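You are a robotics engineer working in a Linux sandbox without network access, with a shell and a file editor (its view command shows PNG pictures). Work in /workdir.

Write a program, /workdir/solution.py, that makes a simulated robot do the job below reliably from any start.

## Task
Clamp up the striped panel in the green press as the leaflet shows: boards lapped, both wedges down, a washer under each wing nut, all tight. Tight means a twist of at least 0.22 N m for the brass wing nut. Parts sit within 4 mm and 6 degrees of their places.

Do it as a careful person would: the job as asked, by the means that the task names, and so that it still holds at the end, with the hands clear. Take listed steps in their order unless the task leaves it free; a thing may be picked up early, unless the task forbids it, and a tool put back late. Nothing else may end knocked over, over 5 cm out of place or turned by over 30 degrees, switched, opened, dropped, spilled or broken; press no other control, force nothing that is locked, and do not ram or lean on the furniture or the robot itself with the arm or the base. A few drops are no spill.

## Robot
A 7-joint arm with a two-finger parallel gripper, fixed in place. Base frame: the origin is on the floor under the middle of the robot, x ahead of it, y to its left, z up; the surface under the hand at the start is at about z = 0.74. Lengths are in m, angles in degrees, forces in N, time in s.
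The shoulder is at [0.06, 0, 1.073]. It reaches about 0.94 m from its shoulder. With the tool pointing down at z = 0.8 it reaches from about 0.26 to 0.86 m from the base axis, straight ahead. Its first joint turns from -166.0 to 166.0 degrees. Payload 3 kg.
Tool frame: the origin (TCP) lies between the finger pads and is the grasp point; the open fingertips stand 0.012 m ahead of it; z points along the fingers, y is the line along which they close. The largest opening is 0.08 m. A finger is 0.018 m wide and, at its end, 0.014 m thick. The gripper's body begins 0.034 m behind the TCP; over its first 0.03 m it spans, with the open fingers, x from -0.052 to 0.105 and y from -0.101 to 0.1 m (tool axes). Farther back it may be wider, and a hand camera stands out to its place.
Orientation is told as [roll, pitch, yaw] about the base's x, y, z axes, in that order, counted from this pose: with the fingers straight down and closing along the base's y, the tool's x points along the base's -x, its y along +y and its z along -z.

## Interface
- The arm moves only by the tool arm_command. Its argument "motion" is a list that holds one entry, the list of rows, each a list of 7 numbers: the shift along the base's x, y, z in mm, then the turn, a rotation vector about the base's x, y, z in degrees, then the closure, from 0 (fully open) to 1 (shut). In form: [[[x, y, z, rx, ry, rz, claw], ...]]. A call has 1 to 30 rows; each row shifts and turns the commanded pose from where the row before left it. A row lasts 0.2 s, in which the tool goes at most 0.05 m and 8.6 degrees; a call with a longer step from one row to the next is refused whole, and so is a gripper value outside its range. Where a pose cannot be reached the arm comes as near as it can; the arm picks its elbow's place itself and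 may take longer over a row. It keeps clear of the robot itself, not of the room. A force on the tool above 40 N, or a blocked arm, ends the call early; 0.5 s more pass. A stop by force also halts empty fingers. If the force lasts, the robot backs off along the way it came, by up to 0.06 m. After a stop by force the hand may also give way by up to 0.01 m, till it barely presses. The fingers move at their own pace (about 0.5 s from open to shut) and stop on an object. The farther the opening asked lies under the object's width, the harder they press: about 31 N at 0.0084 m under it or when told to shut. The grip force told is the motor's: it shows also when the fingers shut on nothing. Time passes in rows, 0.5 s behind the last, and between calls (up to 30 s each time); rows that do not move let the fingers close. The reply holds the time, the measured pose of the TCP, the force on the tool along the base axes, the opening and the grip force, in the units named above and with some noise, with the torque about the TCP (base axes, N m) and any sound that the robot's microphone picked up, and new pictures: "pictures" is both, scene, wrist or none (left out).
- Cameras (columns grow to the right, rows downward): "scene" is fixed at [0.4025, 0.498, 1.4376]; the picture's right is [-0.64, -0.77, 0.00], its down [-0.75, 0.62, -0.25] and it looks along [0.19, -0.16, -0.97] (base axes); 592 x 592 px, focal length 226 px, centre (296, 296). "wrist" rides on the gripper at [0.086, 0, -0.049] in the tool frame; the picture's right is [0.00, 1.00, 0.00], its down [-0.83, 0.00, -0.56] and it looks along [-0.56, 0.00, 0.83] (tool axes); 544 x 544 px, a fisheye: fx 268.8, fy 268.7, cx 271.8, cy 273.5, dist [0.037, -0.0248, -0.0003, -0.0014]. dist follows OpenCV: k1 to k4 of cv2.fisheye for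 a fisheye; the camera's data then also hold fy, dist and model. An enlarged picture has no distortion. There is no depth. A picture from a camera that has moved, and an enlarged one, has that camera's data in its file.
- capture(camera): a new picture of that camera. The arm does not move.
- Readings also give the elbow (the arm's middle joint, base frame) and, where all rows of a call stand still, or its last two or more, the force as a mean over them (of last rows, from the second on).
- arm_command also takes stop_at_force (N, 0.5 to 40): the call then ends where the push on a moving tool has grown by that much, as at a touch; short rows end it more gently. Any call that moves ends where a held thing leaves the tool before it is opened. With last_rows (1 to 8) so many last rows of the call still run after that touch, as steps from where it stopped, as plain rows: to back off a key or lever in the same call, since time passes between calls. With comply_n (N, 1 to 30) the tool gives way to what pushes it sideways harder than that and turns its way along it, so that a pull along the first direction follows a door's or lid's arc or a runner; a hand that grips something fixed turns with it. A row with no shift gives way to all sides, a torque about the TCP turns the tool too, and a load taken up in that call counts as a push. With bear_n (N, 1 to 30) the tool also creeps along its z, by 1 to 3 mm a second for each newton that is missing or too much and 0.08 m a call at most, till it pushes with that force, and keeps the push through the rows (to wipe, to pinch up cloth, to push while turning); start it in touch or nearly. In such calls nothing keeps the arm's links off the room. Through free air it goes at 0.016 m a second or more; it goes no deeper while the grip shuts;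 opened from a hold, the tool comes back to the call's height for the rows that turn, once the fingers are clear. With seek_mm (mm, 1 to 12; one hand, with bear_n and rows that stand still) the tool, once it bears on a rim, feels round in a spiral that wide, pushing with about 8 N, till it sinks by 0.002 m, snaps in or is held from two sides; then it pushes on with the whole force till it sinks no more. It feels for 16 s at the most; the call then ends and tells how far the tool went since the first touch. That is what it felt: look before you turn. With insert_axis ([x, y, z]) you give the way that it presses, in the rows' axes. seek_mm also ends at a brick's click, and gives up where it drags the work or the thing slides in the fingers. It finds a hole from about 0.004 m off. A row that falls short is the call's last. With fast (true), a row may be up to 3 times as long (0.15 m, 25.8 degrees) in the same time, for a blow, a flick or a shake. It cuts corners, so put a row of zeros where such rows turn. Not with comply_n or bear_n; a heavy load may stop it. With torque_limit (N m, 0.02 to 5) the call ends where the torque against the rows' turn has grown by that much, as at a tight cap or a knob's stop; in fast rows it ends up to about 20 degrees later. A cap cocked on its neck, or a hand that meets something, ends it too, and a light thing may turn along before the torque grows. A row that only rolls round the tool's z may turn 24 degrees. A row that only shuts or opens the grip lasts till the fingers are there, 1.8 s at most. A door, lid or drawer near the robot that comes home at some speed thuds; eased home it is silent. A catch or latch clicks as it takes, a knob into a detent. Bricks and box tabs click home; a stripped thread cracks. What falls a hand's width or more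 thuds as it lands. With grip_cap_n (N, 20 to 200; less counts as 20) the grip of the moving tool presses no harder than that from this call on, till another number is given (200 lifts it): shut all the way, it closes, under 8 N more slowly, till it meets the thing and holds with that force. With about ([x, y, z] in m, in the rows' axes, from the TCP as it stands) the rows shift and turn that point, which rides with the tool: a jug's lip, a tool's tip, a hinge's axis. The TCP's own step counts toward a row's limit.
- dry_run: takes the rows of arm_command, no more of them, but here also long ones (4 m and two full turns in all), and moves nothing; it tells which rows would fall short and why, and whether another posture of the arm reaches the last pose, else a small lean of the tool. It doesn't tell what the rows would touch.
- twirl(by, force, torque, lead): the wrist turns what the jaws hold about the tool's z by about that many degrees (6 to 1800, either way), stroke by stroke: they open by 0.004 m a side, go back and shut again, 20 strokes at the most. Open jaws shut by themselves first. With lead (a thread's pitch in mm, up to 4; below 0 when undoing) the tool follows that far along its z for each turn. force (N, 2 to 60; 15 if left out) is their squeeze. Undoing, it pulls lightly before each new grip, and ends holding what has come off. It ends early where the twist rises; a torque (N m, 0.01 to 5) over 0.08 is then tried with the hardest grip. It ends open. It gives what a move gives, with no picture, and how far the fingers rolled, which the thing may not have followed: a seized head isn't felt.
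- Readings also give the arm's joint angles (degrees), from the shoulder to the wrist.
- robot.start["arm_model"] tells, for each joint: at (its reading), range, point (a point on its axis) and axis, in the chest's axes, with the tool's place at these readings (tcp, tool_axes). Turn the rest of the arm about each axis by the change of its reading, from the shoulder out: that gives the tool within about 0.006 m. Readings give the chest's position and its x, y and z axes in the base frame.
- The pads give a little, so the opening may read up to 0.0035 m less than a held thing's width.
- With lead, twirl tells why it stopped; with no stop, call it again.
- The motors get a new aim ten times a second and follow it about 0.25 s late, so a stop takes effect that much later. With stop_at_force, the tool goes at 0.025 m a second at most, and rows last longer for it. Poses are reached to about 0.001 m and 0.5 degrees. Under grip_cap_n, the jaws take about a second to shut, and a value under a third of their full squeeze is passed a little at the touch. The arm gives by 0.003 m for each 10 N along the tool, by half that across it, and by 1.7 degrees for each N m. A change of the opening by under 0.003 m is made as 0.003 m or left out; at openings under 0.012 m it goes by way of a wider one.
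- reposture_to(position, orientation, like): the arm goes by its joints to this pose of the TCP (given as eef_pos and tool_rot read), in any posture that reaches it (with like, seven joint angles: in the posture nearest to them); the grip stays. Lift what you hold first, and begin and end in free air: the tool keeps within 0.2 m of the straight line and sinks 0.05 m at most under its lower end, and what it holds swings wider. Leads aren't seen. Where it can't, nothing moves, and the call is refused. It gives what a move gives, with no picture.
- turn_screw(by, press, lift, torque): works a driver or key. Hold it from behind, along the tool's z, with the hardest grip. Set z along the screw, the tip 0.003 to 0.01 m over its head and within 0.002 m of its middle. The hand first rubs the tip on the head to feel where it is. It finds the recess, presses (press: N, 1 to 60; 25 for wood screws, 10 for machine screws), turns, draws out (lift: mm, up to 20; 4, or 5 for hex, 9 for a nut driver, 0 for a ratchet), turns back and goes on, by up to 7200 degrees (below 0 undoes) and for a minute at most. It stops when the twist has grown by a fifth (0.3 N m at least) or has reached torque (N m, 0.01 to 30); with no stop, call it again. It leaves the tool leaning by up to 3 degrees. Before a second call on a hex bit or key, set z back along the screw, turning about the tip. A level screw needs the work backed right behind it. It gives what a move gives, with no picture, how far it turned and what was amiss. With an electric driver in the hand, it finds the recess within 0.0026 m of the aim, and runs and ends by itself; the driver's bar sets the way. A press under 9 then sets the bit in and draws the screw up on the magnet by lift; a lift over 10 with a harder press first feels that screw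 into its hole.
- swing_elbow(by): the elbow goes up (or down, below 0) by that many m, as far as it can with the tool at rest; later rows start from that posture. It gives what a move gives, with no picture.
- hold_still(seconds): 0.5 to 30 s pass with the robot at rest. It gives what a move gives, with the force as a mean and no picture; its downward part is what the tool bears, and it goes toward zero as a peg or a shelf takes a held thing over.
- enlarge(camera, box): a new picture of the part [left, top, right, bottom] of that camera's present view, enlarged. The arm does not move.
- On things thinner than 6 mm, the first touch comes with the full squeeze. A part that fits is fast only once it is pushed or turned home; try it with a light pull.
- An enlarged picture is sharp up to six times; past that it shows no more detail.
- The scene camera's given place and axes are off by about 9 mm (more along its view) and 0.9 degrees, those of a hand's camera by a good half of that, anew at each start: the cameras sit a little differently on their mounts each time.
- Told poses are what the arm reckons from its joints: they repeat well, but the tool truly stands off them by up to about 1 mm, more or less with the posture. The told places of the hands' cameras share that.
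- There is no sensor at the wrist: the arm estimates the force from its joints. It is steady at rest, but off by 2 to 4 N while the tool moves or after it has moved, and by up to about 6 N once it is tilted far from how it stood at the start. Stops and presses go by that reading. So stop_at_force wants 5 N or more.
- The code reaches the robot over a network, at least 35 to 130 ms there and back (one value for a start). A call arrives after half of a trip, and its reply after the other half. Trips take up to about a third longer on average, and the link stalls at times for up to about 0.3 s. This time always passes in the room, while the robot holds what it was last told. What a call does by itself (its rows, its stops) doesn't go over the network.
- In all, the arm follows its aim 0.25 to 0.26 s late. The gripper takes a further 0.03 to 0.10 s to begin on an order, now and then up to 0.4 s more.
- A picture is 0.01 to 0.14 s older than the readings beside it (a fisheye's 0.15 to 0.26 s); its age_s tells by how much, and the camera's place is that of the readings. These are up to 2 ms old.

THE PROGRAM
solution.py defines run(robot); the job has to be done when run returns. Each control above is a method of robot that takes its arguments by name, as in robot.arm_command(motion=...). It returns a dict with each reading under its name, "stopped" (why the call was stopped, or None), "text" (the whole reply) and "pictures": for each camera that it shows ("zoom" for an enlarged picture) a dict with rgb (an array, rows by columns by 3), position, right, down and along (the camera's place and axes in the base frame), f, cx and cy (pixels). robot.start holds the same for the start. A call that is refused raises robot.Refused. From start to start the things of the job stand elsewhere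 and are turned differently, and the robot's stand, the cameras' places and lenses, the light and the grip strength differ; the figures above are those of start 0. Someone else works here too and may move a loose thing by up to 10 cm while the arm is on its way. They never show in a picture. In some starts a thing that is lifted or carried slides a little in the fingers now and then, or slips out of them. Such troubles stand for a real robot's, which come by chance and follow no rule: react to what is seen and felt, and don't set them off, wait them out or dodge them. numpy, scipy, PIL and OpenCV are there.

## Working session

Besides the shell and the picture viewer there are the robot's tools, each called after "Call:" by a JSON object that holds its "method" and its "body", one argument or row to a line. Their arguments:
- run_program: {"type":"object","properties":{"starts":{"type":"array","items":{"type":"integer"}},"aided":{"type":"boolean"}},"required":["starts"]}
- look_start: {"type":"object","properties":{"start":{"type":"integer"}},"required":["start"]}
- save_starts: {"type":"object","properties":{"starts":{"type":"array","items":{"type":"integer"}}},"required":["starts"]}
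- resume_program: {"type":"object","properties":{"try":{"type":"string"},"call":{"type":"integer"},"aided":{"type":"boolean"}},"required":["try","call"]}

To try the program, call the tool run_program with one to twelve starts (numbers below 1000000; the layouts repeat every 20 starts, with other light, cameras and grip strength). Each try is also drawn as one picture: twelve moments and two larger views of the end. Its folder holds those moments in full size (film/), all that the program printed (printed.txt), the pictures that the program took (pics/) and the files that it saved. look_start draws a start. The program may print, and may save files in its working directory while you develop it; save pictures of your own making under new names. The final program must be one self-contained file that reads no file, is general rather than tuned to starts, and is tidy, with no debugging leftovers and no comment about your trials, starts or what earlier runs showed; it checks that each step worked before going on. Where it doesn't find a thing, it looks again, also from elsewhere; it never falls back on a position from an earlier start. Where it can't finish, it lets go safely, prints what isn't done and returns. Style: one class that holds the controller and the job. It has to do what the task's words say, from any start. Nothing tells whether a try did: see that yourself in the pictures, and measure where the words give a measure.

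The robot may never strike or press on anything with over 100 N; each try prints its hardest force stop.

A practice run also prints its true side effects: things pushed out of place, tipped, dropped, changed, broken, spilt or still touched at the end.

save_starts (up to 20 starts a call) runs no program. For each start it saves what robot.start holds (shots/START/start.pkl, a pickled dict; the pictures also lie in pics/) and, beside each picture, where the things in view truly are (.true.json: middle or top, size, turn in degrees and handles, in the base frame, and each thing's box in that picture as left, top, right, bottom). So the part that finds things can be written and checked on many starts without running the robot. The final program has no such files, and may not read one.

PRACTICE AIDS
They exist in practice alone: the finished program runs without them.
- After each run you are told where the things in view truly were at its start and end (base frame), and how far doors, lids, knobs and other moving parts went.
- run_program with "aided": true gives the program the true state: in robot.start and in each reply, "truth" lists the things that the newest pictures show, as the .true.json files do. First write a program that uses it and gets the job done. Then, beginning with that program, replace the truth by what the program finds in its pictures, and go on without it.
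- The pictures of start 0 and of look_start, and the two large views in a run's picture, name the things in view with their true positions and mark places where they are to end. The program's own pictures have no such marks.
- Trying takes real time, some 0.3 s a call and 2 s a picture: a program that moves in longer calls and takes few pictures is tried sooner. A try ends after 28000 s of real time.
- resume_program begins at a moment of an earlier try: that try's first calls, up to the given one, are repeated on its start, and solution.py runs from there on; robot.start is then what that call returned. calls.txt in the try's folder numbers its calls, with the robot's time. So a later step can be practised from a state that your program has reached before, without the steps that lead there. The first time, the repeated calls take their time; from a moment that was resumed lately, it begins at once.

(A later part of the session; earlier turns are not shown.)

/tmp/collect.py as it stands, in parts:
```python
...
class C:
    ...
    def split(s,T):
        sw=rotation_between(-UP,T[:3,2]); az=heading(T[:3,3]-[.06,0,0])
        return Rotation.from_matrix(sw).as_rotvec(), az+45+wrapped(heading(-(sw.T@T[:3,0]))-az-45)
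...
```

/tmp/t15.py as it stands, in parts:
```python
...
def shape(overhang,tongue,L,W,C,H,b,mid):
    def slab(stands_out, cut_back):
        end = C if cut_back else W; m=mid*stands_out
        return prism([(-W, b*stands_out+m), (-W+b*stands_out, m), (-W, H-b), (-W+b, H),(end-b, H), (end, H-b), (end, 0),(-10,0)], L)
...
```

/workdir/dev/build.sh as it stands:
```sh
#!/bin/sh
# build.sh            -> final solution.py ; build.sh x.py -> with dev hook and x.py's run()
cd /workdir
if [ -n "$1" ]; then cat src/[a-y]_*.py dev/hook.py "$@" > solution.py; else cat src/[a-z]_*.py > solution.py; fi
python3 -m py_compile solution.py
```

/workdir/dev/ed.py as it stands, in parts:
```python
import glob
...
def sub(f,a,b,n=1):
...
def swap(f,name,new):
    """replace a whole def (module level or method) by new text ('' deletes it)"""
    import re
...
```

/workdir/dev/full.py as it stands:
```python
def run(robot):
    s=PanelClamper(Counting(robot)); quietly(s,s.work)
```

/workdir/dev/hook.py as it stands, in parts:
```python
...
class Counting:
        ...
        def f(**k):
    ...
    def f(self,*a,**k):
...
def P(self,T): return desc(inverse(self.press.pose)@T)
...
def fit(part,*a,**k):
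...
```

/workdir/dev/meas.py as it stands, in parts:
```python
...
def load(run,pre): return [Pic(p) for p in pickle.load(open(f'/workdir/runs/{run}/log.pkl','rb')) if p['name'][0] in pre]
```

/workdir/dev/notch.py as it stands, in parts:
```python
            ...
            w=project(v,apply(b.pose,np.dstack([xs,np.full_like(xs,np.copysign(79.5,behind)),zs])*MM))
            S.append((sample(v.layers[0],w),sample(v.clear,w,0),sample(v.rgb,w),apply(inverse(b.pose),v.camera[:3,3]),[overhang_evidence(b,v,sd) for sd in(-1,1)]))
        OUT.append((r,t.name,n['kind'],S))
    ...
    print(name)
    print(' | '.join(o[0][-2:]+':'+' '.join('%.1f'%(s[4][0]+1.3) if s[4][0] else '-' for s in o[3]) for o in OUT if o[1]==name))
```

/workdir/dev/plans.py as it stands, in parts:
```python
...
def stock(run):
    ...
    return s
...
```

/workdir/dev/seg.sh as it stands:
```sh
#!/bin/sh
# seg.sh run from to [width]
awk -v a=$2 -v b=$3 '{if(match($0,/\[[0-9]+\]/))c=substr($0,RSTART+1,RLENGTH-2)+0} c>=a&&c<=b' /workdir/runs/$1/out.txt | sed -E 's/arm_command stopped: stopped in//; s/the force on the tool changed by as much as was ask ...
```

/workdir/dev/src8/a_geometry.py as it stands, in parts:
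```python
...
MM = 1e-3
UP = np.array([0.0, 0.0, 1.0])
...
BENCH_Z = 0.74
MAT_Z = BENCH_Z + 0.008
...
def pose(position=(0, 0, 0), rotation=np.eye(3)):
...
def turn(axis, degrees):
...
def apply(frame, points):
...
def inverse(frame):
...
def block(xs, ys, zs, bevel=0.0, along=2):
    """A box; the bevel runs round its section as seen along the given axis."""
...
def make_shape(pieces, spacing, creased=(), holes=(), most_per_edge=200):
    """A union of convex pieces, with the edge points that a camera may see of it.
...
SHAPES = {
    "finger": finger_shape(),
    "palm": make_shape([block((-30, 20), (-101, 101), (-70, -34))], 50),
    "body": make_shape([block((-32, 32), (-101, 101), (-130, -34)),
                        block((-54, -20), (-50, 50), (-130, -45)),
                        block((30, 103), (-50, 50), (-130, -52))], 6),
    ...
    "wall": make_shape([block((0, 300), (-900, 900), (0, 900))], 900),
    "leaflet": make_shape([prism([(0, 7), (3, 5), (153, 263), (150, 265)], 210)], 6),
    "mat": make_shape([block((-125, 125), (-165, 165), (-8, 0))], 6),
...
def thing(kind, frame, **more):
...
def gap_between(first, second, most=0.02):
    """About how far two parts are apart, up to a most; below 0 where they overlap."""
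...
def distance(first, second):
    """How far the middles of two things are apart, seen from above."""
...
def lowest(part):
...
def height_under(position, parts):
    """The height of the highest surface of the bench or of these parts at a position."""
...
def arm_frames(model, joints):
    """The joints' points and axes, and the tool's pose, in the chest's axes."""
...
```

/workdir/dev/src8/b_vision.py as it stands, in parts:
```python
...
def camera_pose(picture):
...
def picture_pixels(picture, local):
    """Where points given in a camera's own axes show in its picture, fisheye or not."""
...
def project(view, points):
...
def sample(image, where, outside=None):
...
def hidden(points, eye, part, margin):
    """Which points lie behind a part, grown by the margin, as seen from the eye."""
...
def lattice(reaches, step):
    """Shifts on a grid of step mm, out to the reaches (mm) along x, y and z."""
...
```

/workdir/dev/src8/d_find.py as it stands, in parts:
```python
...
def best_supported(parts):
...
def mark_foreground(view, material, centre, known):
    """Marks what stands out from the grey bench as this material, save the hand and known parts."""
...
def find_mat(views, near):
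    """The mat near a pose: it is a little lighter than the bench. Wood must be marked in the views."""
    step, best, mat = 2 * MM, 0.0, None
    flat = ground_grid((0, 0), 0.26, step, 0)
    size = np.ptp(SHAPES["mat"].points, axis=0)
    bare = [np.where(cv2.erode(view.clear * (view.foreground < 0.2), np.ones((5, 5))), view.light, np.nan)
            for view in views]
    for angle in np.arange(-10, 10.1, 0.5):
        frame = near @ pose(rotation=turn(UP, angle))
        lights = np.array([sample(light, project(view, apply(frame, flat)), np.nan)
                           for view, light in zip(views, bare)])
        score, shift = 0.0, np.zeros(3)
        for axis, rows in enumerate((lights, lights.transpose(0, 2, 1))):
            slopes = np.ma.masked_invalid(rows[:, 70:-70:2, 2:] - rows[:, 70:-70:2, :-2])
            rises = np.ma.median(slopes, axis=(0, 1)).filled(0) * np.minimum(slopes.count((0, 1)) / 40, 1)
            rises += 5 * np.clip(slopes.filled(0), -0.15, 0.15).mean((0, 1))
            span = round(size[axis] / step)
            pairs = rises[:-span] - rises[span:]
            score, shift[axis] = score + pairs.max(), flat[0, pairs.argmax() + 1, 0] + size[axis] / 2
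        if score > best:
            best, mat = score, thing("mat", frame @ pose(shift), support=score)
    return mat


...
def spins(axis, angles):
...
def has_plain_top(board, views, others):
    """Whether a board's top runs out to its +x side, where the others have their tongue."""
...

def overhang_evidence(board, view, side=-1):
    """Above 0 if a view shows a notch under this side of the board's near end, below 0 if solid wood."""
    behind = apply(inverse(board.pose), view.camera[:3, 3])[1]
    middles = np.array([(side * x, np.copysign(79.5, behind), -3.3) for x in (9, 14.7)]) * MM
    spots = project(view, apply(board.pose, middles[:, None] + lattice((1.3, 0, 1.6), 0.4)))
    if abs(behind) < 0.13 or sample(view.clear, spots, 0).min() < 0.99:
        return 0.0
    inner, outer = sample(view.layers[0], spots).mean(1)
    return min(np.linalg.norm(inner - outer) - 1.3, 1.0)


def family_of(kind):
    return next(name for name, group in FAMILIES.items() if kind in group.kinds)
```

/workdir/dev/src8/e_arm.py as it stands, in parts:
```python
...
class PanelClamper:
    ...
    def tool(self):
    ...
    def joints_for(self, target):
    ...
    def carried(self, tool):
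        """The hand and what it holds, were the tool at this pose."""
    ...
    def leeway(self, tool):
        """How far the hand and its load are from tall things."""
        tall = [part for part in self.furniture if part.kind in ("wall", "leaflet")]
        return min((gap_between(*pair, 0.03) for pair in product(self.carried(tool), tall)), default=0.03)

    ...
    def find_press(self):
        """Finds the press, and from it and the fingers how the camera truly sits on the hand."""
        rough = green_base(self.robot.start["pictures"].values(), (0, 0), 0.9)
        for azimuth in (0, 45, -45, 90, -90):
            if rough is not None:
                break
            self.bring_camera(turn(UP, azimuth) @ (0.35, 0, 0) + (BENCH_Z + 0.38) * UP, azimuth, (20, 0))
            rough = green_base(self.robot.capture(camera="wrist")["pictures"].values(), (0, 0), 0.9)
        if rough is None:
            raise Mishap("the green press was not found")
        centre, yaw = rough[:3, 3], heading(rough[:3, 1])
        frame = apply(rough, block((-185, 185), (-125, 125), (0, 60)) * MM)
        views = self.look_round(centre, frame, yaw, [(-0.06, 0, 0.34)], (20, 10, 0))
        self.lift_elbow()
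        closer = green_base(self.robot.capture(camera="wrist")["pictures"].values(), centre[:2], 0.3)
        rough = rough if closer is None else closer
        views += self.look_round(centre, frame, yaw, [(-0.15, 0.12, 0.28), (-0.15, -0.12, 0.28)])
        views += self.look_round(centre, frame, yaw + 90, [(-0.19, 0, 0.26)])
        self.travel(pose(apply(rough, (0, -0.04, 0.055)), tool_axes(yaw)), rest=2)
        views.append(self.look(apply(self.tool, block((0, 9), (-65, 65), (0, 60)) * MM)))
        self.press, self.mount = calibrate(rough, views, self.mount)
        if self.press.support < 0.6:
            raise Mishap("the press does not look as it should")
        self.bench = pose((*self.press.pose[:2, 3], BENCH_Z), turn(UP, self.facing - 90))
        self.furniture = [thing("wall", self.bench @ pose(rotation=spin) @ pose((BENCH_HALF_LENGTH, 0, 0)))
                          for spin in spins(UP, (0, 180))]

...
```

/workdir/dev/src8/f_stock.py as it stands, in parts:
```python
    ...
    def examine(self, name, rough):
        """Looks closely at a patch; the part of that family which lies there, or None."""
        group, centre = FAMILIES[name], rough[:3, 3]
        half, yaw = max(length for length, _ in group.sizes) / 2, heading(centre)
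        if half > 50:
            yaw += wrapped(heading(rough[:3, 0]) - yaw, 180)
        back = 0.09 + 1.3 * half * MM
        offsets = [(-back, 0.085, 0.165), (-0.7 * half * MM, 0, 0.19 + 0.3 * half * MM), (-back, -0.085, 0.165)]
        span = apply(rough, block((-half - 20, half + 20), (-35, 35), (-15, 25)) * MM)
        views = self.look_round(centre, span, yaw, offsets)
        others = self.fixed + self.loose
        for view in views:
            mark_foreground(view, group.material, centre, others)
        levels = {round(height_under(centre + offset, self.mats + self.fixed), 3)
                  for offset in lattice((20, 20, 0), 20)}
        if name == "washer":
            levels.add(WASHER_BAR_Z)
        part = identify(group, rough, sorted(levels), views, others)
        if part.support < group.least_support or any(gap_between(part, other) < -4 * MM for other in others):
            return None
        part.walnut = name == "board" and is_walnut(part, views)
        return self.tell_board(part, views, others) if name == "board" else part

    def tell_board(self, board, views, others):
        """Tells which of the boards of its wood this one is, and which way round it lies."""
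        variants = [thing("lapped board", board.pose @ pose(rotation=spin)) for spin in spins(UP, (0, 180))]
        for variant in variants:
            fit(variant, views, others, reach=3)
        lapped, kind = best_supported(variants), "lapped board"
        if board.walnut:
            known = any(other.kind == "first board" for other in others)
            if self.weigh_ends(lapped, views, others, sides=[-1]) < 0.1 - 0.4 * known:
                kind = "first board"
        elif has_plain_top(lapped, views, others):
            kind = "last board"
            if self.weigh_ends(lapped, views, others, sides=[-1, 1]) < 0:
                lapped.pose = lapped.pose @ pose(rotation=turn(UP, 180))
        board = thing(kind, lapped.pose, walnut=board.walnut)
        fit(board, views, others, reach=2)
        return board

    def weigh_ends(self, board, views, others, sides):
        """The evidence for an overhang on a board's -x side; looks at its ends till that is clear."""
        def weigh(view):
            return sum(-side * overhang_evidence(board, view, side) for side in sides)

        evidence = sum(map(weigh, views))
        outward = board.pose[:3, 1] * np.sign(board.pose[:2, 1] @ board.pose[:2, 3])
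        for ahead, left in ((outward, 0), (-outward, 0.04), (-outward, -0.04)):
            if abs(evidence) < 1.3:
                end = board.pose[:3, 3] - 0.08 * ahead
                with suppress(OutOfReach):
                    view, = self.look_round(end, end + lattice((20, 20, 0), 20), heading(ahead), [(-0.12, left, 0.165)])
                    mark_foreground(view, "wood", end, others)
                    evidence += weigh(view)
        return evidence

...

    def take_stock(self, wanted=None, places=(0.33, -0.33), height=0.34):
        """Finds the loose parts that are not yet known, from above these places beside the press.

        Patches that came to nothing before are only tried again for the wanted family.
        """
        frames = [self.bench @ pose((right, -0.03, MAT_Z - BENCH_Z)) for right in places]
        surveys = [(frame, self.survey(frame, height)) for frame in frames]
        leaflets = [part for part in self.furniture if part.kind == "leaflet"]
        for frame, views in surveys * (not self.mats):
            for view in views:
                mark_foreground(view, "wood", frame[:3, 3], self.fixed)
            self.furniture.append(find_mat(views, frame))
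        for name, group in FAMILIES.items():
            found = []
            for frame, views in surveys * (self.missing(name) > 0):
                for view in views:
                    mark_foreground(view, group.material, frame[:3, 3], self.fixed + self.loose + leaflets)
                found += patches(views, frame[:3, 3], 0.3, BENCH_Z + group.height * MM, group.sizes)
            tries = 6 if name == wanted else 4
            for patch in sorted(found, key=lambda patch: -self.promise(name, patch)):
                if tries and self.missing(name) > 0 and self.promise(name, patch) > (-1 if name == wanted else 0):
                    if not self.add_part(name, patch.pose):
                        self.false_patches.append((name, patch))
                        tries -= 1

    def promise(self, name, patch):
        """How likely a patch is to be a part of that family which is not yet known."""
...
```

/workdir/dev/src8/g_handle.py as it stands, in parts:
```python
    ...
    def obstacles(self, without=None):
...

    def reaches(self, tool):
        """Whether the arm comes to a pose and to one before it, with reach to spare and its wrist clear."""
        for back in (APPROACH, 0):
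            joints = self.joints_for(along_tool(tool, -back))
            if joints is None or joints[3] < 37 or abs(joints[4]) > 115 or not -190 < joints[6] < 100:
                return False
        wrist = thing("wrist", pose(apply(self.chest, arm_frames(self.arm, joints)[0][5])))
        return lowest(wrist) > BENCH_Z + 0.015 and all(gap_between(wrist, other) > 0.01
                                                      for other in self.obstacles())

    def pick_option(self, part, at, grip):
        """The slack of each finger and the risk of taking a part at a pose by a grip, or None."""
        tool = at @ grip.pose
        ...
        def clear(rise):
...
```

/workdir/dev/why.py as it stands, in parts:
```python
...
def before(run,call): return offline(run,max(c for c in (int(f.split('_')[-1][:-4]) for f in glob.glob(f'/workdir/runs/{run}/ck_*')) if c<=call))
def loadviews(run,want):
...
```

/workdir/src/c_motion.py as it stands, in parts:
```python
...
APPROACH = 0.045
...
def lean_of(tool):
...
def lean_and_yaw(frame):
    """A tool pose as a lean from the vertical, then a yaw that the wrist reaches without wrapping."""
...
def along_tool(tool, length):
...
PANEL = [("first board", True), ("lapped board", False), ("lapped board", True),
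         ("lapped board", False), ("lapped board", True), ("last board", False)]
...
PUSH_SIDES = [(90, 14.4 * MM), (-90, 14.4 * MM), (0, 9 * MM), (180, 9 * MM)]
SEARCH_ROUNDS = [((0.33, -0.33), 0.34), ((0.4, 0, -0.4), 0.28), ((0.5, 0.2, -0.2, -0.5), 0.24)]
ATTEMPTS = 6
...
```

View /tmp/a.png

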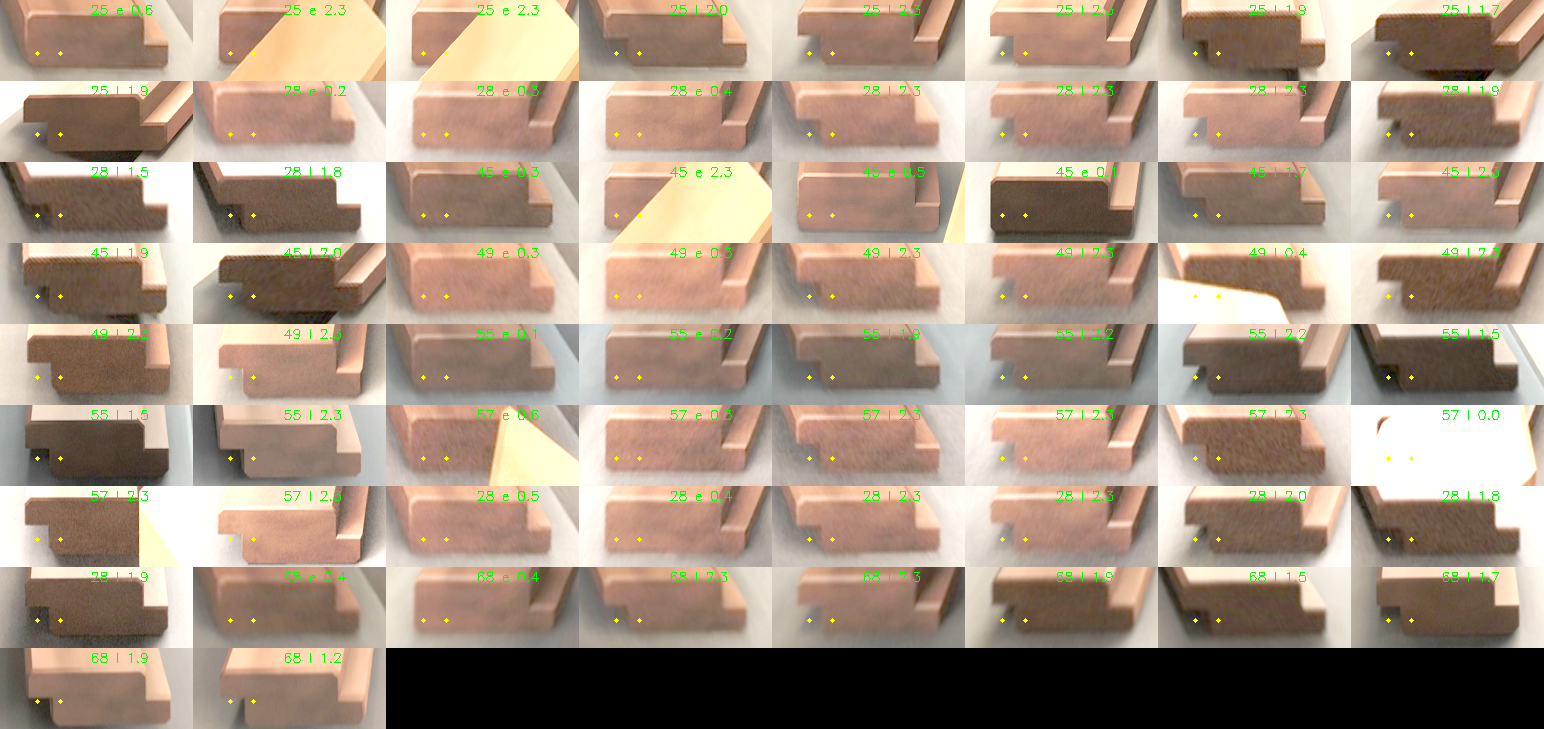

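```bash
cd /workdir && sh dev/seg.sh 034_start70 540 630 150 | grep -v "press moved"; sh dev/seg.sh 034_start73 470 545 170 | grep -v "press moved"; python3 dev/show.py 034_start70 6 '#547' '#573' '#625' '#700' '#726' '#1038'
```

```text
 [540] in hand [2.02 -0.07 -0.37] [-0.02 -0.01 -0. ] sup [0.75 0.75 0.75 0.75 0.75 0.76] open 22.7 
 [544] insert [131.59 57.64 61. ] [179.7 -0.1 -90.2] [-0.3 1. 0.1] Tz 0.03 open 22.7
 [547] placed washer [131.39 55.5 48.34] [0. 0. 90.] sup 0.91 
== call 547 t=775 cpu=61 real=1127 washer
 plan washer [427.66 74.25 -1.71] [-0. 0.2 43.2] grip [0. 0. 10.8] [180. 0. 180.] slack 5.0 drop 1.5 risk 0.5 cost 0.8 to [132. -56. 48.4] [0. 0. 90.]
A try with the washer failed: the washer is no longer where it was.
[573] washer25 washer [407.8 72.44 -1.67] [-0.1 0.3 45.6] sup 0.93 
 plan washer [426.24 34.44 -1.71] [-0.1 0.2 46.1] grip [0. 0. 10.8] [-180. 0. -165.] slack 5.0 drop 1.5 risk 0.5 cost 0.8 to [132. -56. 48.4] [0. 0. 7
A try with the washer failed: the washer is no longer where it was.
[599] washer26 washer [413.89 32.47 -1.76] [-0.1 0.2 42.9] sup 0.93 
 plan washer [429.71 112.93 -1.68] [-0.2 0.3 44.9] grip [0. 0. 10.8] [-180. 0. -165.] slack 5.0 drop 1.5 risk 0.4 cost 0.7 to [132. -56. 48.4] [0. 0. 
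A try with the washer failed: the washer is no longer where it was.
[625] washer27 washer [400.49 111.99 -1.74] [-0.1 0.2 44.2] sup 0.92 
 plan washer [407.34 72.57 -1.67] [-0.1 0.3 45.6] grip [0. 0. 10.8] [180. 0. 180.] slack 3.2 drop 1.5 risk 0.4 cost 0.7 to [132. -56. 48.4] [0. 0. 90.
 [628] again [0.35 -0.28 -0.08] rot 0.2 sup 0.81
 [473] again [1.05 0.25 0.05] rot 0.3 sup 0.85
 [478] row 11: the held thing left the tool; the commanded pose is [0.3766, 0.3935, 0.8363] [0.7, 0.5, 0.8] [0.0, 0.11, 0.14] 0.0
A try with the wedge failed: the arm was stopped on its way: stopped in row 11: the held thing left the tool; the commanded pose is now the measured one.
[501] wedge23 wedge [-350.05 -39.22 0.26] [90. 0.7 120.3] sup 0.90 
 plan wedge [-350.05 -39.22 0.26] [90. 0.7 120.3] none
 plan wedge [-350.05 -39.22 0.26] [90. 0.7 120.3] grip [0. 6.34 14.96] [-180. -65. -90.] slack 5.0 drop 0.0 risk 0.8 cost 5.6 to [-309.51 -77.88 14.26] [0. 0.1 87.9]
 [504] again [0.33 0.63 -0.41] rot 0.5 sup 0.91
 [512] in hand [1.3 0.13 0.67] [0.07 0.51 -0.21] sup [0.94 0.95 0.93 0.74 0.84 0.94] open 24.8 
 [516] row 4: the force on the tool passed its limit at 40 N (the [0.3921, 0.4293, 0.8636] [1.4, -0.8, -2.6] [-0.15, 0.2, 0.49] 0.0307
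 [516] extra: {'the wrist leant on something, up to 32 N': ''}
A try with the wedge failed: the arm was stopped on its way: stopped in row 4: the force on the tool passed its limit at 40 N (the readings are from after the stop); the 
 [517] extra: {'the wrist leant on something, up to 5 N': ''}
 [518] row 2: the arm was blocked; the commanded pose is now the m [0.3937, 0.4304, 0.8644] [1.9, -0.1, -0.8] [-0.09, 0.16, 0.39] 0.0307
 [518] extra: {'the wrist leant on something, up to 17 N': ''}
 [520] extra: {'the wrist leant on something, up to 5 N': ''}
[539] wedge24 wedge [-309.54 -77.57 14.82] [-0.1 0.3 88.3] sup 0.96 
 plan wedge [-309.54 -77.57 14.82] [-0.1 0.3 88.3] grip [0. 0. 19.] [180. 0. -90.] slack 5.0 drop 0.0 risk 0.0 cost 0.0 to [97.4 -22. 30. ] [0. 0. 0.]
 [542] again [0.64 -0.08 0.01] rot 0.2 sup 0.97
```

View /tmp/a.png

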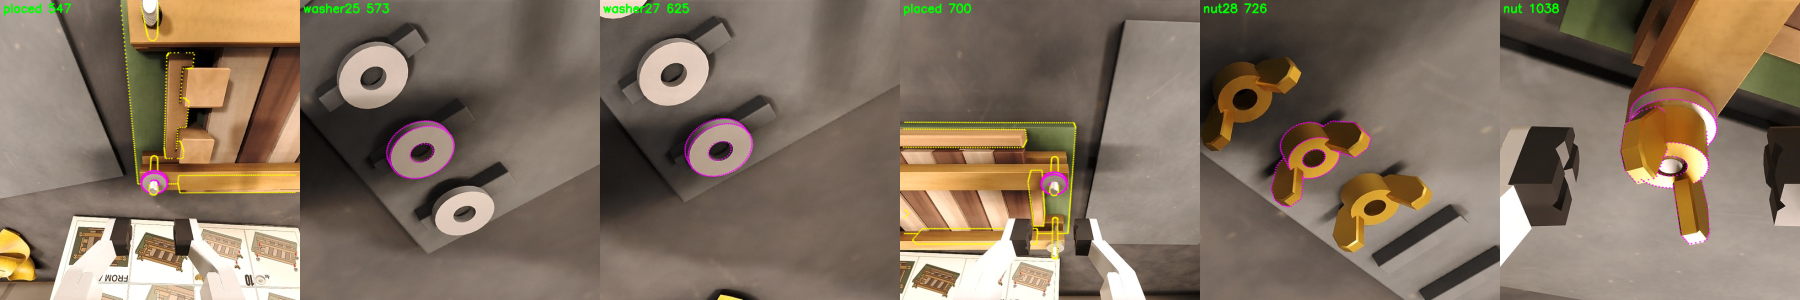

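```bash
cd /workdir && cat > /tmp/t4.py <<'E'
import sys; sys.argv=sys.argv[:1]
exec(open('/workdir/dev/plans.py').read())
s=before('034_start73',516)
V=loadviews('034_start73',lambda v:509<=v.call<=516)
t=V[-1].tool; print(P(s,t),lean_of(t),lean_and_yaw(t))
for T in (t,pose((.3921,.4293,.8636),t[:3,:3])):
    j=s.joints_for(T); pts=apply(s.chest,arm_frames(s.arm,j)[0]); print(j.round(), (apply(inverse(s.bench),pts)*1e3).round()[[0,3,4,5,6]].tolist())
print([(f.kind,P(s,f.pose)) for f in s.furniture[:5]])
E
python3 /tmp/t4.py; sed -n 514,521p runs/034_start73/calls.txt; ls runs/034_start73/film | head -20
```

```text
[-305.83  -80.52   71.21] [179.1 -65.2  -1.1] 65.19316568908022 (array([ 0.42, 65.19,  0.  ]), np.float64(88.7925015210661))
[ 61.  49.  -0.  87. -26. 104. -20.] [[75.0, -413.0, 333.0], [-180.0, -267.0, 476.0], [-460.0, -105.0, 253.0], [-460.0, -105.0, 253.0], [-397.0, -78.0, 133.0]]
[ 63.  54.  -0.  74. -25. 113. -22.] [[75.0, -413.0, 333.0], [-193.0, -271.0, 454.0], [-506.0, -105.0, 284.0], [-506.0, -105.0, 284.0], [-442.0, -74.0, 166.0]]
[('wall', '[620.11   0.31 -20.04] [-0.1  0.  -0. ]'), ('wall', '[-619.89    0.74  -19.74] [  0.1  -0.  180. ]'), ('leaflet', '[107.72 184.59 -18.94] [ 0.4  0.2 89.2]'), ('mat', '[313.61  -5.54 -11.96] [-0.1  0.   3.5]'), ('mat', '[-351.94   -1.56  -11.81] [-0.1  0.  -2. ]')]
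514 769.1 s arm_command
515 771.1 s arm_command
516 772.4 s arm_command
517 773.4 s arm_command
518 774.2 s arm_command
519 775.6 s arm_command
520 781.3 s arm_command
521 781.4 s enlarge
00_0s.png
01_52s.png
02_111s.png
03_191s.png
04_303s.png
05_469s.png
06_757s.png
07_932s.png
08_1148s.png
09_1414s.png
10_1739s.png
11_2052s.png
```

View /workdir/runs/034_start73/film.png

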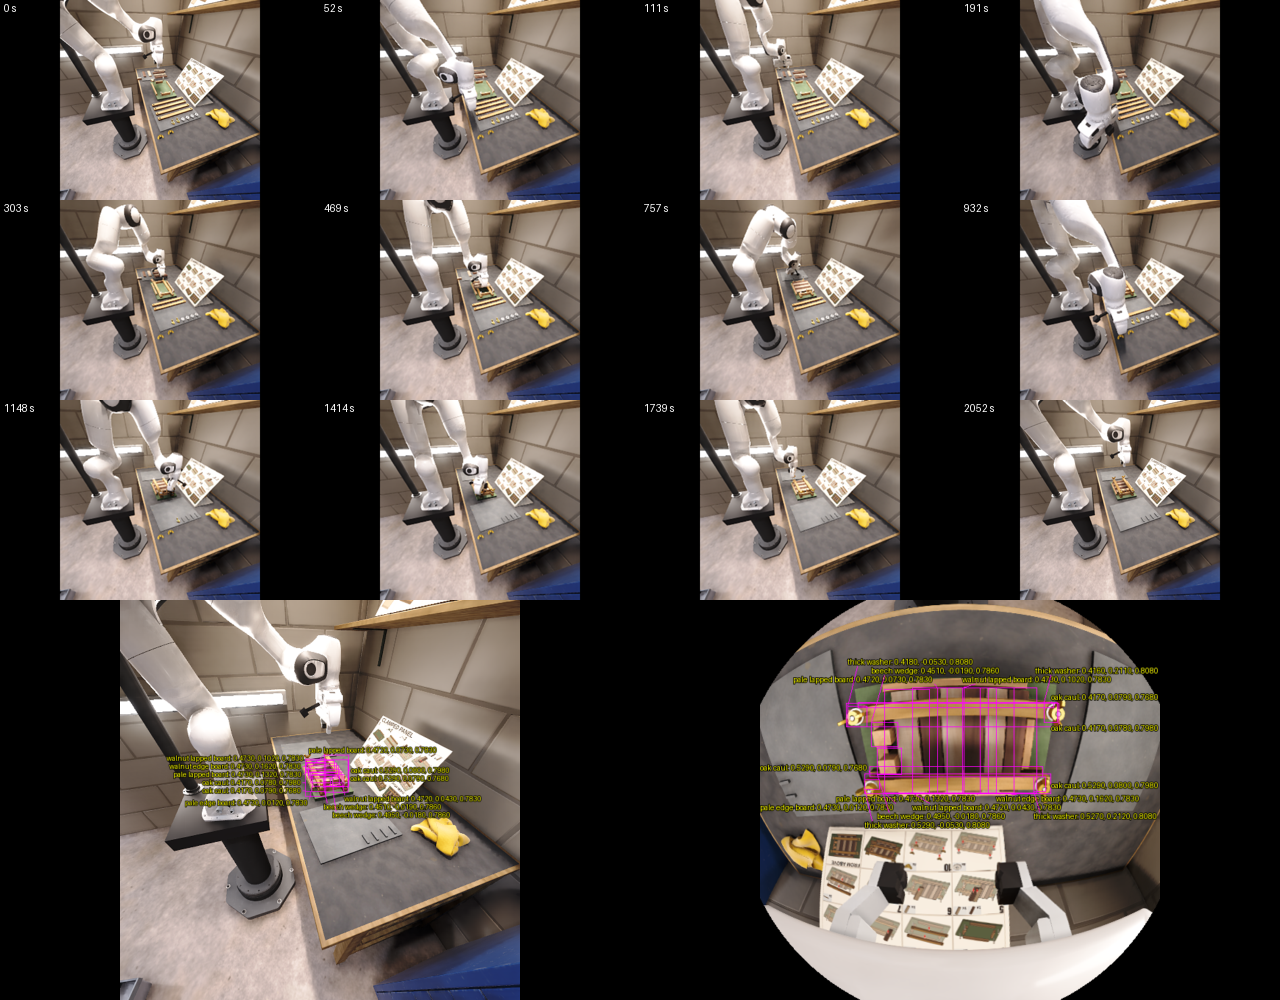

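```bash
cd /workdir && cat > /tmp/t5.py <<'E'
import sys; sys.argv=sys.argv[:1]
exec(open('/workdir/dev/plans.py').read())
ims=[]
for run,k in (('034_start73',13),('030_start45',5),('030_start56',16)):
    s=stock(run); pic=_pk.load(open(f'/workdir/shots/{k}/start.pkl','rb'))['pictures']
    for cam in ('scene','wrist'):
        p=pic[cam]; im=cv2.resize(p['rgb'][...,::-1],(592,592)); sc=592/len(p['rgb'])
        for X,col in ((-.62,(0,0,255)),(.62,(0,0,255)),(-.56,(0,255,0))):
            for z in (0,.28):
                q=picture_pixels(p,apply(inverse(camera_pose(p))@s.bench,[(X,y,z) for y in np.arange(-.3,.4,.02)]))*sc
                for a in q: cv2.circle(im,tuple(np.clip(a,-999,999).astype(int).tolist()),1,col,-1)
        ims.append(im)
cv2.imwrite('/tmp/a.png',np.vstack([np.hstack(ims[::2]),np.hstack(ims[1::2])]))
E
python3 /tmp/t5.py
```

```text
(no output)
```

View /tmp/a.png

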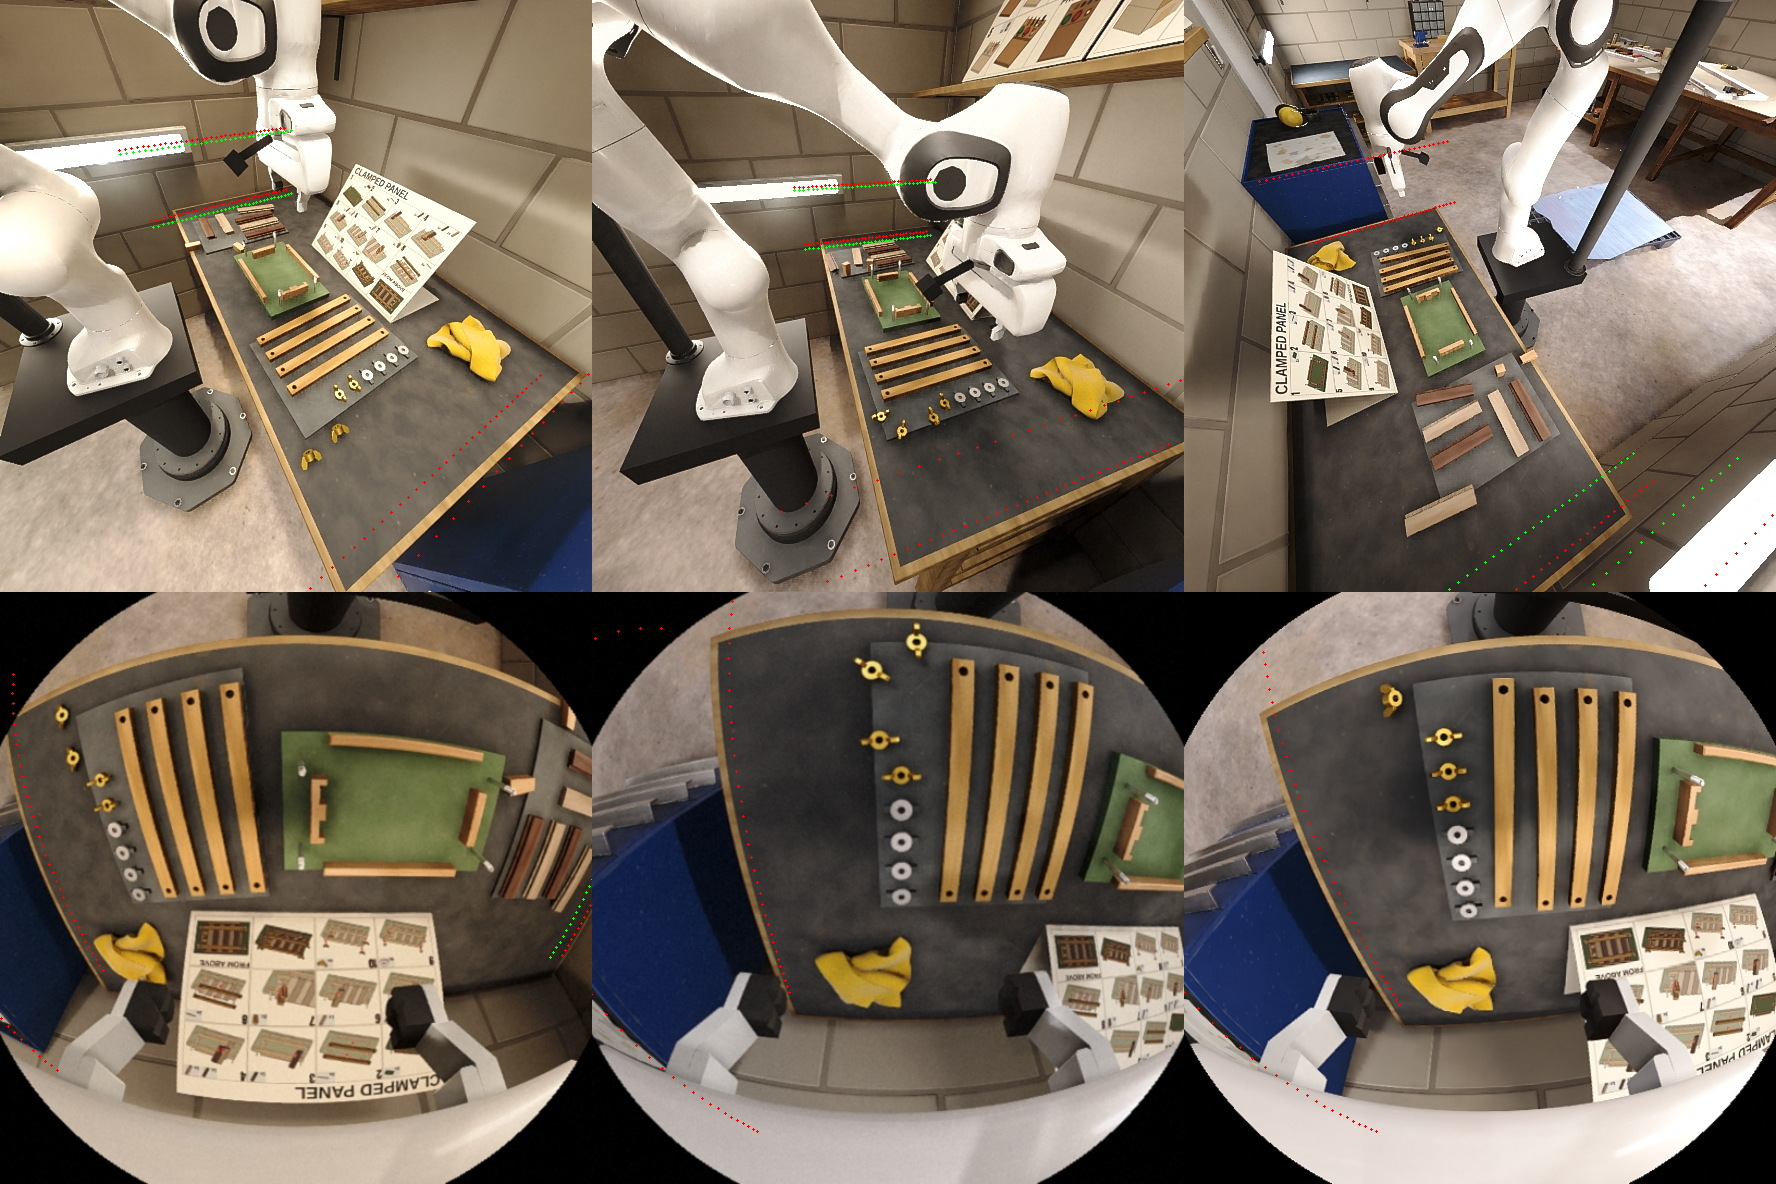

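```bash
cd /workdir && cat > /tmp/e.py <<'E'
exec(open('/workdir/dev/ed.py').read())
sub('a','''    "leaflet": make''','''    "wall lamp": make_shape([block((-700, -555), (-900, -50), (150, 900))], 900),
    "leaflet": make''')
sub('e','''        """How far the hand and its load are from tall things."""
        tall = [part for part in self.furniture if part.kind in ("wall", "leaflet")]
        return min((gap_between(*pair, 0.03) for pair in product(self.carried(tool), tall)), default=0.03)''',
'''        """How far the wrist, the hand and its load are from tall things."""
        tall = [part for part in self.furniture if part.kind in ("wall", "wall lamp", "leaflet")]
        moving = [thing("wrist", along_tool(tool, -0.21)), *self.carried(tool)]
        return min((gap_between(*pair, 0.03) for pair in product(moving, tall)), default=0.03)''')
sub('e','''                          for spin in spins(UP, (0, 180))]''','''                          for spin in spins(UP, (0, 180))] + [thing("wall lamp", self.bench)]''')
swap('g','reaches','''
    def reaches(self, tool):
        """Whether the arm comes to a pose and to one before it, with reach to spare and its wrist clear."""
        for back in (APPROACH, 0):
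            joints = self.joints_for(along_tool(tool, -back))
            if joints is None or joints[3] < 37 or abs(joints[4]) > 115 or not -190 < joints[6] < 100:
                return False
            wrist = thing("wrist", pose(apply(self.chest, arm_frames(self.arm, joints)[0][5])))
            if lowest(wrist) < BENCH_Z + 0.015 or any(gap_between(wrist, other) < 0.01 for other in self.obstacles()):
                return False
        return True
''')
swap('d','overhang_evidence','''
def overhang_evidence(board, view, side=-1):
    """Above 0 if a view shows a notch under this side of the board's near end, below 0 if solid wood.

    The notch's place is compared with the wood beside and over it; where those two differ, the end is hidden.
    """
    behind = apply(inverse(board.pose), view.camera[:3, 3])[1]
    middles = [(side * x, np.copysign(79.5, behind), z) for x, z in ((14.7, -3.3), (8.5, -3.3), (14, 3))]
    spots = project(view, apply(board.pose, np.array(middles)[:, None] * MM + lattice((1.3, 0, 1.3), 0.4)))
    notch, beside, over = sample(view.layers[0], spots).mean(1)
    if abs(behind) < 0.13 or sample(view.clear, spots, 0).min() < 0.99 or np.linalg.norm(beside - over) > 2:
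        return 0.0
    return min(np.linalg.norm(notch - beside) - 1, 1.0)
''')
sub('d','np.arange(-10, 10.1, 0.5)','np.arange(-30, 30.1, 0.75)')
swap('f','tell_board','''
    def tell_board(self, board, views, others):
        """Tells which of the boards of its wood this one is, and which way round it lies."""
        variants = [thing("lapped board", board.pose @ pose(rotation=spin)) for spin in spins(UP, (0, 180))]
        for variant in variants:
            fit(variant, views, others, reach=3)
        lapped, kind, notched = best_supported(variants), "lapped board", np.inf
        if board.walnut and not any(part.walnut for part in self.placed):
            notched = self.weigh_ends(lapped, views, others, sides=[-1])
            kind = kind if notched > 0 else "first board"
        elif not board.walnut and has_plain_top(lapped, views, others):
            kind = "last board"
            if self.weigh_ends(lapped, views, others, sides=[-1, 1]) < 0:
                lapped.pose = lapped.pose @ pose(rotation=turn(UP, 180))
        board = thing(kind, lapped.pose, walnut=board.walnut, notched=notched)
        fit(board, views, others, reach=2)
        return board

    def compare_walnut_boards(self):
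        """Of three walnut boards, the one that looks least notched is the edge board."""
        boards = sorted((part for part in self.loose if part.walnut), key=lambda board: board.notched)
        kinds = [kind for kind, walnut in PANEL if walnut]
        if len(boards) == len(kinds):
            for board, kind in zip(boards, kinds):
                board.kind, board.shape = kind, SHAPES[kind]
''')
sub('f','if abs(evidence) < 1.3:','if abs(evidence) < 1.1:')
sub('f','''        for frame, views in surveys * (not self.mats):
            for view in views:
                mark_foreground(view, "wood", frame[:3, 3], self.fixed)
            self.furniture.append(find_mat(views, frame))
''','''        for frame, views in surveys * (places == MAT_PLACES):
            self.follow_mat(frame, views)
''')
sub('f','''                        tries -= 1
''','''                        tries -= 1
        self.compare_walnut_boards()
''')
sub('f','''    def take_stock(self, wanted=None, places=(0.33, -0.33), height=0.34):''','''    def follow_mat(self, frame, views):
        """Finds a mat. If it has been moved, the parts that lay on it have to be found anew."""
        for view in views:
            mark_foreground(view, "wood", frame[:3, 3], self.fixed)
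        seen = find_mat(views, frame)
        mat = next((mat for mat in self.mats if distance(mat, seen) < 0.3), None)
        if mat is None:
            self.furniture.append(seen)
        elif np.linalg.norm(apply(seen.pose - mat.pose, mat.shape.points), axis=1).max() > 0.01:
            self.loose = [part for part in self.loose if height_under(part.pose[:3, 3], [mat]) == BENCH_Z]
            change = seen.pose @ inverse(mat.pose)
            for part in [mat, *(part for part in self.furniture if part.kind == "washer bars"
                                and distance(part, mat) < 0.25)]:
                part.pose = change @ part.pose

    def take_stock(self, wanted=None, places=MAT_PLACES, height=0.34):''')
sub('c','''SEARCH_ROUNDS = [((0.33, -0.33), 0.34),''','''MAT_PLACES = (0.33, -0.33)
SEARCH_ROUNDS = [(MAT_PLACES, 0.34),''')
E
python3 /tmp/e.py; sh dev/build.sh dev/full.py; cat > dev/mats.py <<'E'
import sys; G=sys.argv[1:]; sys.argv=sys.argv[:1]
exec(open('/workdir/dev/plans.py').read())
for r in sorted(sum((glob.glob(f'/workdir/runs/{g}') for g in G),[])):
    r=os.path.basename(r); s=stock(r); D=_pk.load(open(f'/workdir/runs/{r}/log.pkl','rb'))
    tags=list(dict.fromkeys(v.tag for v in D['views'] if v.tag.startswith('survey')))[:12]; out=[]; t0=time.time()
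    for tag in tags:
        V=loadviews(r,lambda v:v.tag==tag)[:3]; x=np.mean([apply(inverse(s.bench),v.tool[:3,3])[0] for v in V])
        if len(V)<3 or abs(V[0].camera[2,3]-MAT_Z-.37)>.01: continue
        frame=s.bench@pose((np.sign(x)*.33,-.03,.008))
        for v in V: mark_foreground(v,'wood',frame[:3,3],s.fixed)
        m=find_mat(V,frame); old=min(s.mats,key=lambda o:distance(o,m))
        out.append('%s%.0f(%.1f)'%('RL'[int(x<0)],np.linalg.norm(apply(m.pose-old.pose,m.shape.points),axis=1).max()*1e3,m.support))
    print(r[-2:],' '.join(out),'%.0fs'%(time.time()-t0),flush=True)
E
python3 dev/mats.py '034*' '030*4[2569]' > /tmp/m1 & python3 dev/mats.py '030*5?' > /tmp/m2; wait; cat /tmp/m1 /tmp/m2; sed -i 's/s\[4\]\[0\]+1.3/s[4][0]-s[4][1]*("pale" in name)/' dev/notch.py; python3 dev/notch.py | python3 -c "
import sys
for l in sys.stdin:
    if ':' not in l: print(l.strip()); continue
    R=sorted((sum(float(x) for x in e.split(':')[1].split() if x!='-'),e.strip()) for e in l.split('|')); print([e for _,e in R[:4]],[e for _,e in R[-4:]])"
```

```text
42 R2(1.8) L0(1.9) R3(2.2) L6(2.2) R3(2.0) L2(1.9) 5s
45 R1(1.7) L4(1.9) 2s
46 R1(2.0) L0(2.4) R4(2.2) L0(3.7) R3(3.7) L0(4.0) R3(3.6) L0(3.8) 7s
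49 R1(1.8) L1(2.4) R1(2.8) L1(3.4) 3s
68 R0(3.1) L1(2.5) R2(3.0) L1(3.1) R0(3.0) 4s
70 R2(2.0) L2(2.7) R74(2.7) L2(3.4) R74(2.8) L2(3.5) R74(2.8) L2(3.5) R74(2.7) L2(3.5) R74(2.9) L2(3.5) 10s
73 R1(2.1) L3(2.4) R1(2.2) L3(2.8) R1(2.2) L3(3.4) R1(2.2) L3(3.8) R1(2.2) L3(3.8) 8s
51 R1(2.1) L0(2.4) R3(3.1) L0(2.7) 3s
52 R0(2.0) L0(2.5) R0(2.2) L0(2.7) 3s
53 R1(1.8) L1(2.5) R1(2.3) L1(3.4) 3s
55 R1(1.9) L2(1.8) R2(1.8) L2(1.8) R1(2.3) L2(2.1) 5s
56 R0(2.0) L2(3.1) 2s
57 R1(1.7) L1(3.0) R3(2.0) L4(3.7) 3s
58 R1(3.2) L1(2.6) R1(3.3) L2(3.5) R1(3.3) L2(3.7) R3(3.7) L2(3.0) 7s
pale edge board
['47:- 1.7', '51:1.3 -0.5 1.0', '21:1.2 1.4', '53:1.2 1.4'] ['23:1.7 1.6 1.5', '22:1.8 1.7 1.4', '25:1.6 1.7 1.8', '26:2.0 2.0 1.8']
walnut edge board
['22:-0.9 -0.7 -0.6', '24:-0.7 -0.8 -0.7', '30:-0.7 -0.7 -0.8', '29:-0.8 -0.6 -0.7'] ['51:0.0 -0.5 -0.2', '21:-0.6 - -', '21:-0.5 -', '25:-0.4 - -']
walnut lapped board
['56:1.0 -', '56:1.0 -', '45:0.7 1.0', '55:0.9 1.0'] ['30:1.0 1.0 1.0', '49:- 1.0 1.0 1.0', '55:1.0 0.6 0.5 1.0', '68:0.9 0.7 0.7 1.0 0.3']
```

```bash
cd /workdir; grep -E "plan nut.*grip|nut[0-9]+ nut|^== call" runs/034_start73/out.txt | sed -n '/washer$/,$p' | tail -n +4 | sed -E 's/ +/ /g; s/\[ /[/g; s/ cpu [0-9.]+//; s/slack.*cost/c/' | cut -c1-170; sh dev/seg.sh 034_start73 1270 1400 110 | grep -E "stroke|gap"| head -24
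```

```text
== call 747 t=1099 cpu=75 real=1621 washer
 plan nut [414.16 -58.51 -6.42] [0. 0.2 3.6] grip [0. 0. 10.5] [180. 0. 180.] c 0.5 to [132. 56. 63.1] [0. 0. -135.]
== call 789 t=1151 cpu=76 real=1729 nut
== call 849 t=1244 cpu=77 real=2021 nut
 plan nut [466.58 -99.68 -8.36] [124.2 0.5 93.7] grip [-0. 7.55 5.1 ] [-0. 57. -90.] c 38.6 to [297. 22.92 -0.85] [124.2 0.4 -176.4]
 plan nut [476.76 -170.87 -8.17] [124.1 0.4 90.4] grip [-0. 7.55 5.1 ] [-0. 57. -90.] c 38.5 to [297. 22.92 -0.9 ] [124.1 0.3 -176.4]
 plan nut [412.01 -18.9 -6.55] [-0.3 -0.1 -176.1] grip [0. 0. 16.] [-180. 0. 90.] c 2.5 to [297. 22.92 -6.48] [0.1 -0. -176.4]
[871] nut26 nut [296.79 22.83 -6.78] [-0.1 -0.4 -176.9] sup 0.77 
 plan nut [296.79 22.83 -6.78] [-0.1 -0.4 -176.9] grip [0. 0. 10.5] [180. 0. -22.5] c 0.0 to [132. -56. 63.1] [0. 0. 60.]
== call 891 t=1321 cpu=91 real=2140 nut
== call 949 t=1414 cpu=92 real=2449 nut
 plan nut [466.52 -101.17 -8.36] [124.2 0.5 93.4] grip [-0. 7.55 5.1 ] [-0. 57. -90.] c 38.6 to [297.54 22.26 -0.85] [124.2 0.4 -176.7]
 plan nut [476.35 -172.41 -8.17] [124.1 0.4 90.1] grip [-0. 7.55 5.1 ] [-0. 57. -90.] c 38.5 to [297.54 22.26 -0.9 ] [124.1 0.3 -176.7]
[969] nut27 nut [297.46 22.49 -0.99] [124. -0.5 -176.2] sup 0.70 
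 plan nut [297.46 22.49 -0.99] [124. -0.5 -176.2] grip [-0. 10.25 6.53] [180. 75. 90.] c 25.0 to [330.98 -35.9 -1.87] [36. -0.1 -86.7]
[990] nut28 nut [339.93 -35.63 -6.77] [0.2 0.1 90. ] sup 0.73 
 plan nut [339.93 -35.63 -6.77] [0.2 0.1 90. ] grip [0. 0. 10.5] [180. 0. 157.5] c 0.0 to [-132. 56. 63.1] [0. 0. -90.]
== call 1015 t=1533 cpu=111 real=2654 nut
== call 1076 t=1632 cpu=113 real=3015 nut
 plan nut [467.02 -100.04 -8.36] [124.2 0.5 93.6] grip [-0. 7.55 5.1 ] [-0. 57. -90.] c 38.6 to [297.62 22.82 -0.85] [124.2 0.4 -176.5]
[1098] nut29 nut [297.65 22.37 -0.7 ] [124. -0.5 -176.1] sup 0.71 
 plan nut [297.65 22.37 -0.7 ] [124. -0.5 -176.1] grip [-0. 10.41 7.07] [180. 72. 90.] c 23.8 to [363.05 -63.32 -2.02] [34.1 -0. -176.5]
[1118] nut30 nut [360.81 -73.74 -6.57] [0.1 0.2 -1.7] sup 0.77 
 plan nut [360.81 -73.74 -6.57] [0.1 0.2 -1.7] grip [0. 0. 10.5] [180. 0. 157.5] c 0.0 to [-132. -56. 63.1] [0. 0. -90.]
== call 1144 t=1750 cpu=127 real=3216 nut
== call 1200 t=1836 cpu=129 real=3563 nut
== call 1220 t=1870 cpu=130 real=3703 nut
== call 1242 t=1908 cpu=132 real=3815 nut
== call 1256 t=1926 cpu=133 real=3846 nut
== call 1282 t=1968 cpu=134 real=3957 nut
== call 1296 t=1986 cpu=135 real=3988 nut
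== call 1314 t=2007 cpu=136 real=4018 nut
== call 1328 t=2027 cpu=137 real=4054 nut
== call 1342 t=2044 cpu=138 real=4083 nut
== call 1345 t=2052 cpu=138 real=4088 end
 [1270] nut gap 0.06 yaw off -0 sup 0.76 0.90 off [-0.38 -0.75] tool off [0.02 -0.65]
 [1275] stroke 179 False limit 0.5 Tz open 0.18
 [1276] nut gap -0.45 yaw off 1 sup 0.74 0.88 off [-0.05 -0.03] tool off [-0.1 0.38]
 [1281] stroke 18 True limit 0.5 Tz open 0.0
 [1282] nut gap -0.09 yaw off 12 sup 0.72 0.83 off [0.26 -0.07] tool off [-0.09 0.11]
 [1287] nut gap -0.34 yaw off 1 sup 0.71 0.94 off [0.91 -0.93] tool off [0.73 -0.56]
 [1295] stroke 13 True limit 0.7 Tz open 0.17
 [1296] nut gap -0.21 yaw off 12 sup 0.66 0.92 off [0.86 -0.66] tool off [0.18 -0.54]
 [1301] nut gap -0.34 yaw off 1 sup 0.70 0.92 off [1.02 -0.49] tool off [0.44 0.23]
 [1313] stroke 13 True limit 0.7 Tz open 0.15
 [1314] nut gap -0.41 yaw off 12 sup 0.65 0.89 off [1.23 -0.51] tool off [0.47 -0.33]
 [1319] nut gap -0.81 yaw off -0 sup 0.70 0.91 off [-0.87 0.01] tool off [-0. -0.31]
 [1327] stroke 28 True limit 0.7 Tz open 0.24
 [1328] nut gap -0.55 yaw off 12 sup 0.76 0.88 off [-0.38 -0.14] tool off [-0.03 0.04]
 [1333] nut gap -0.15 yaw off 0 sup 0.79 0.87 off [0.38 -0.21] tool off [-0.29 -0.45]
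 [1341] stroke 12 True limit 0.7 Tz open 0.12
 [1342] nut gap -0.12 yaw off 12 sup 0.71 0.80 off [0.67 -0.28] tool off [0.17 -0.1 ]
```

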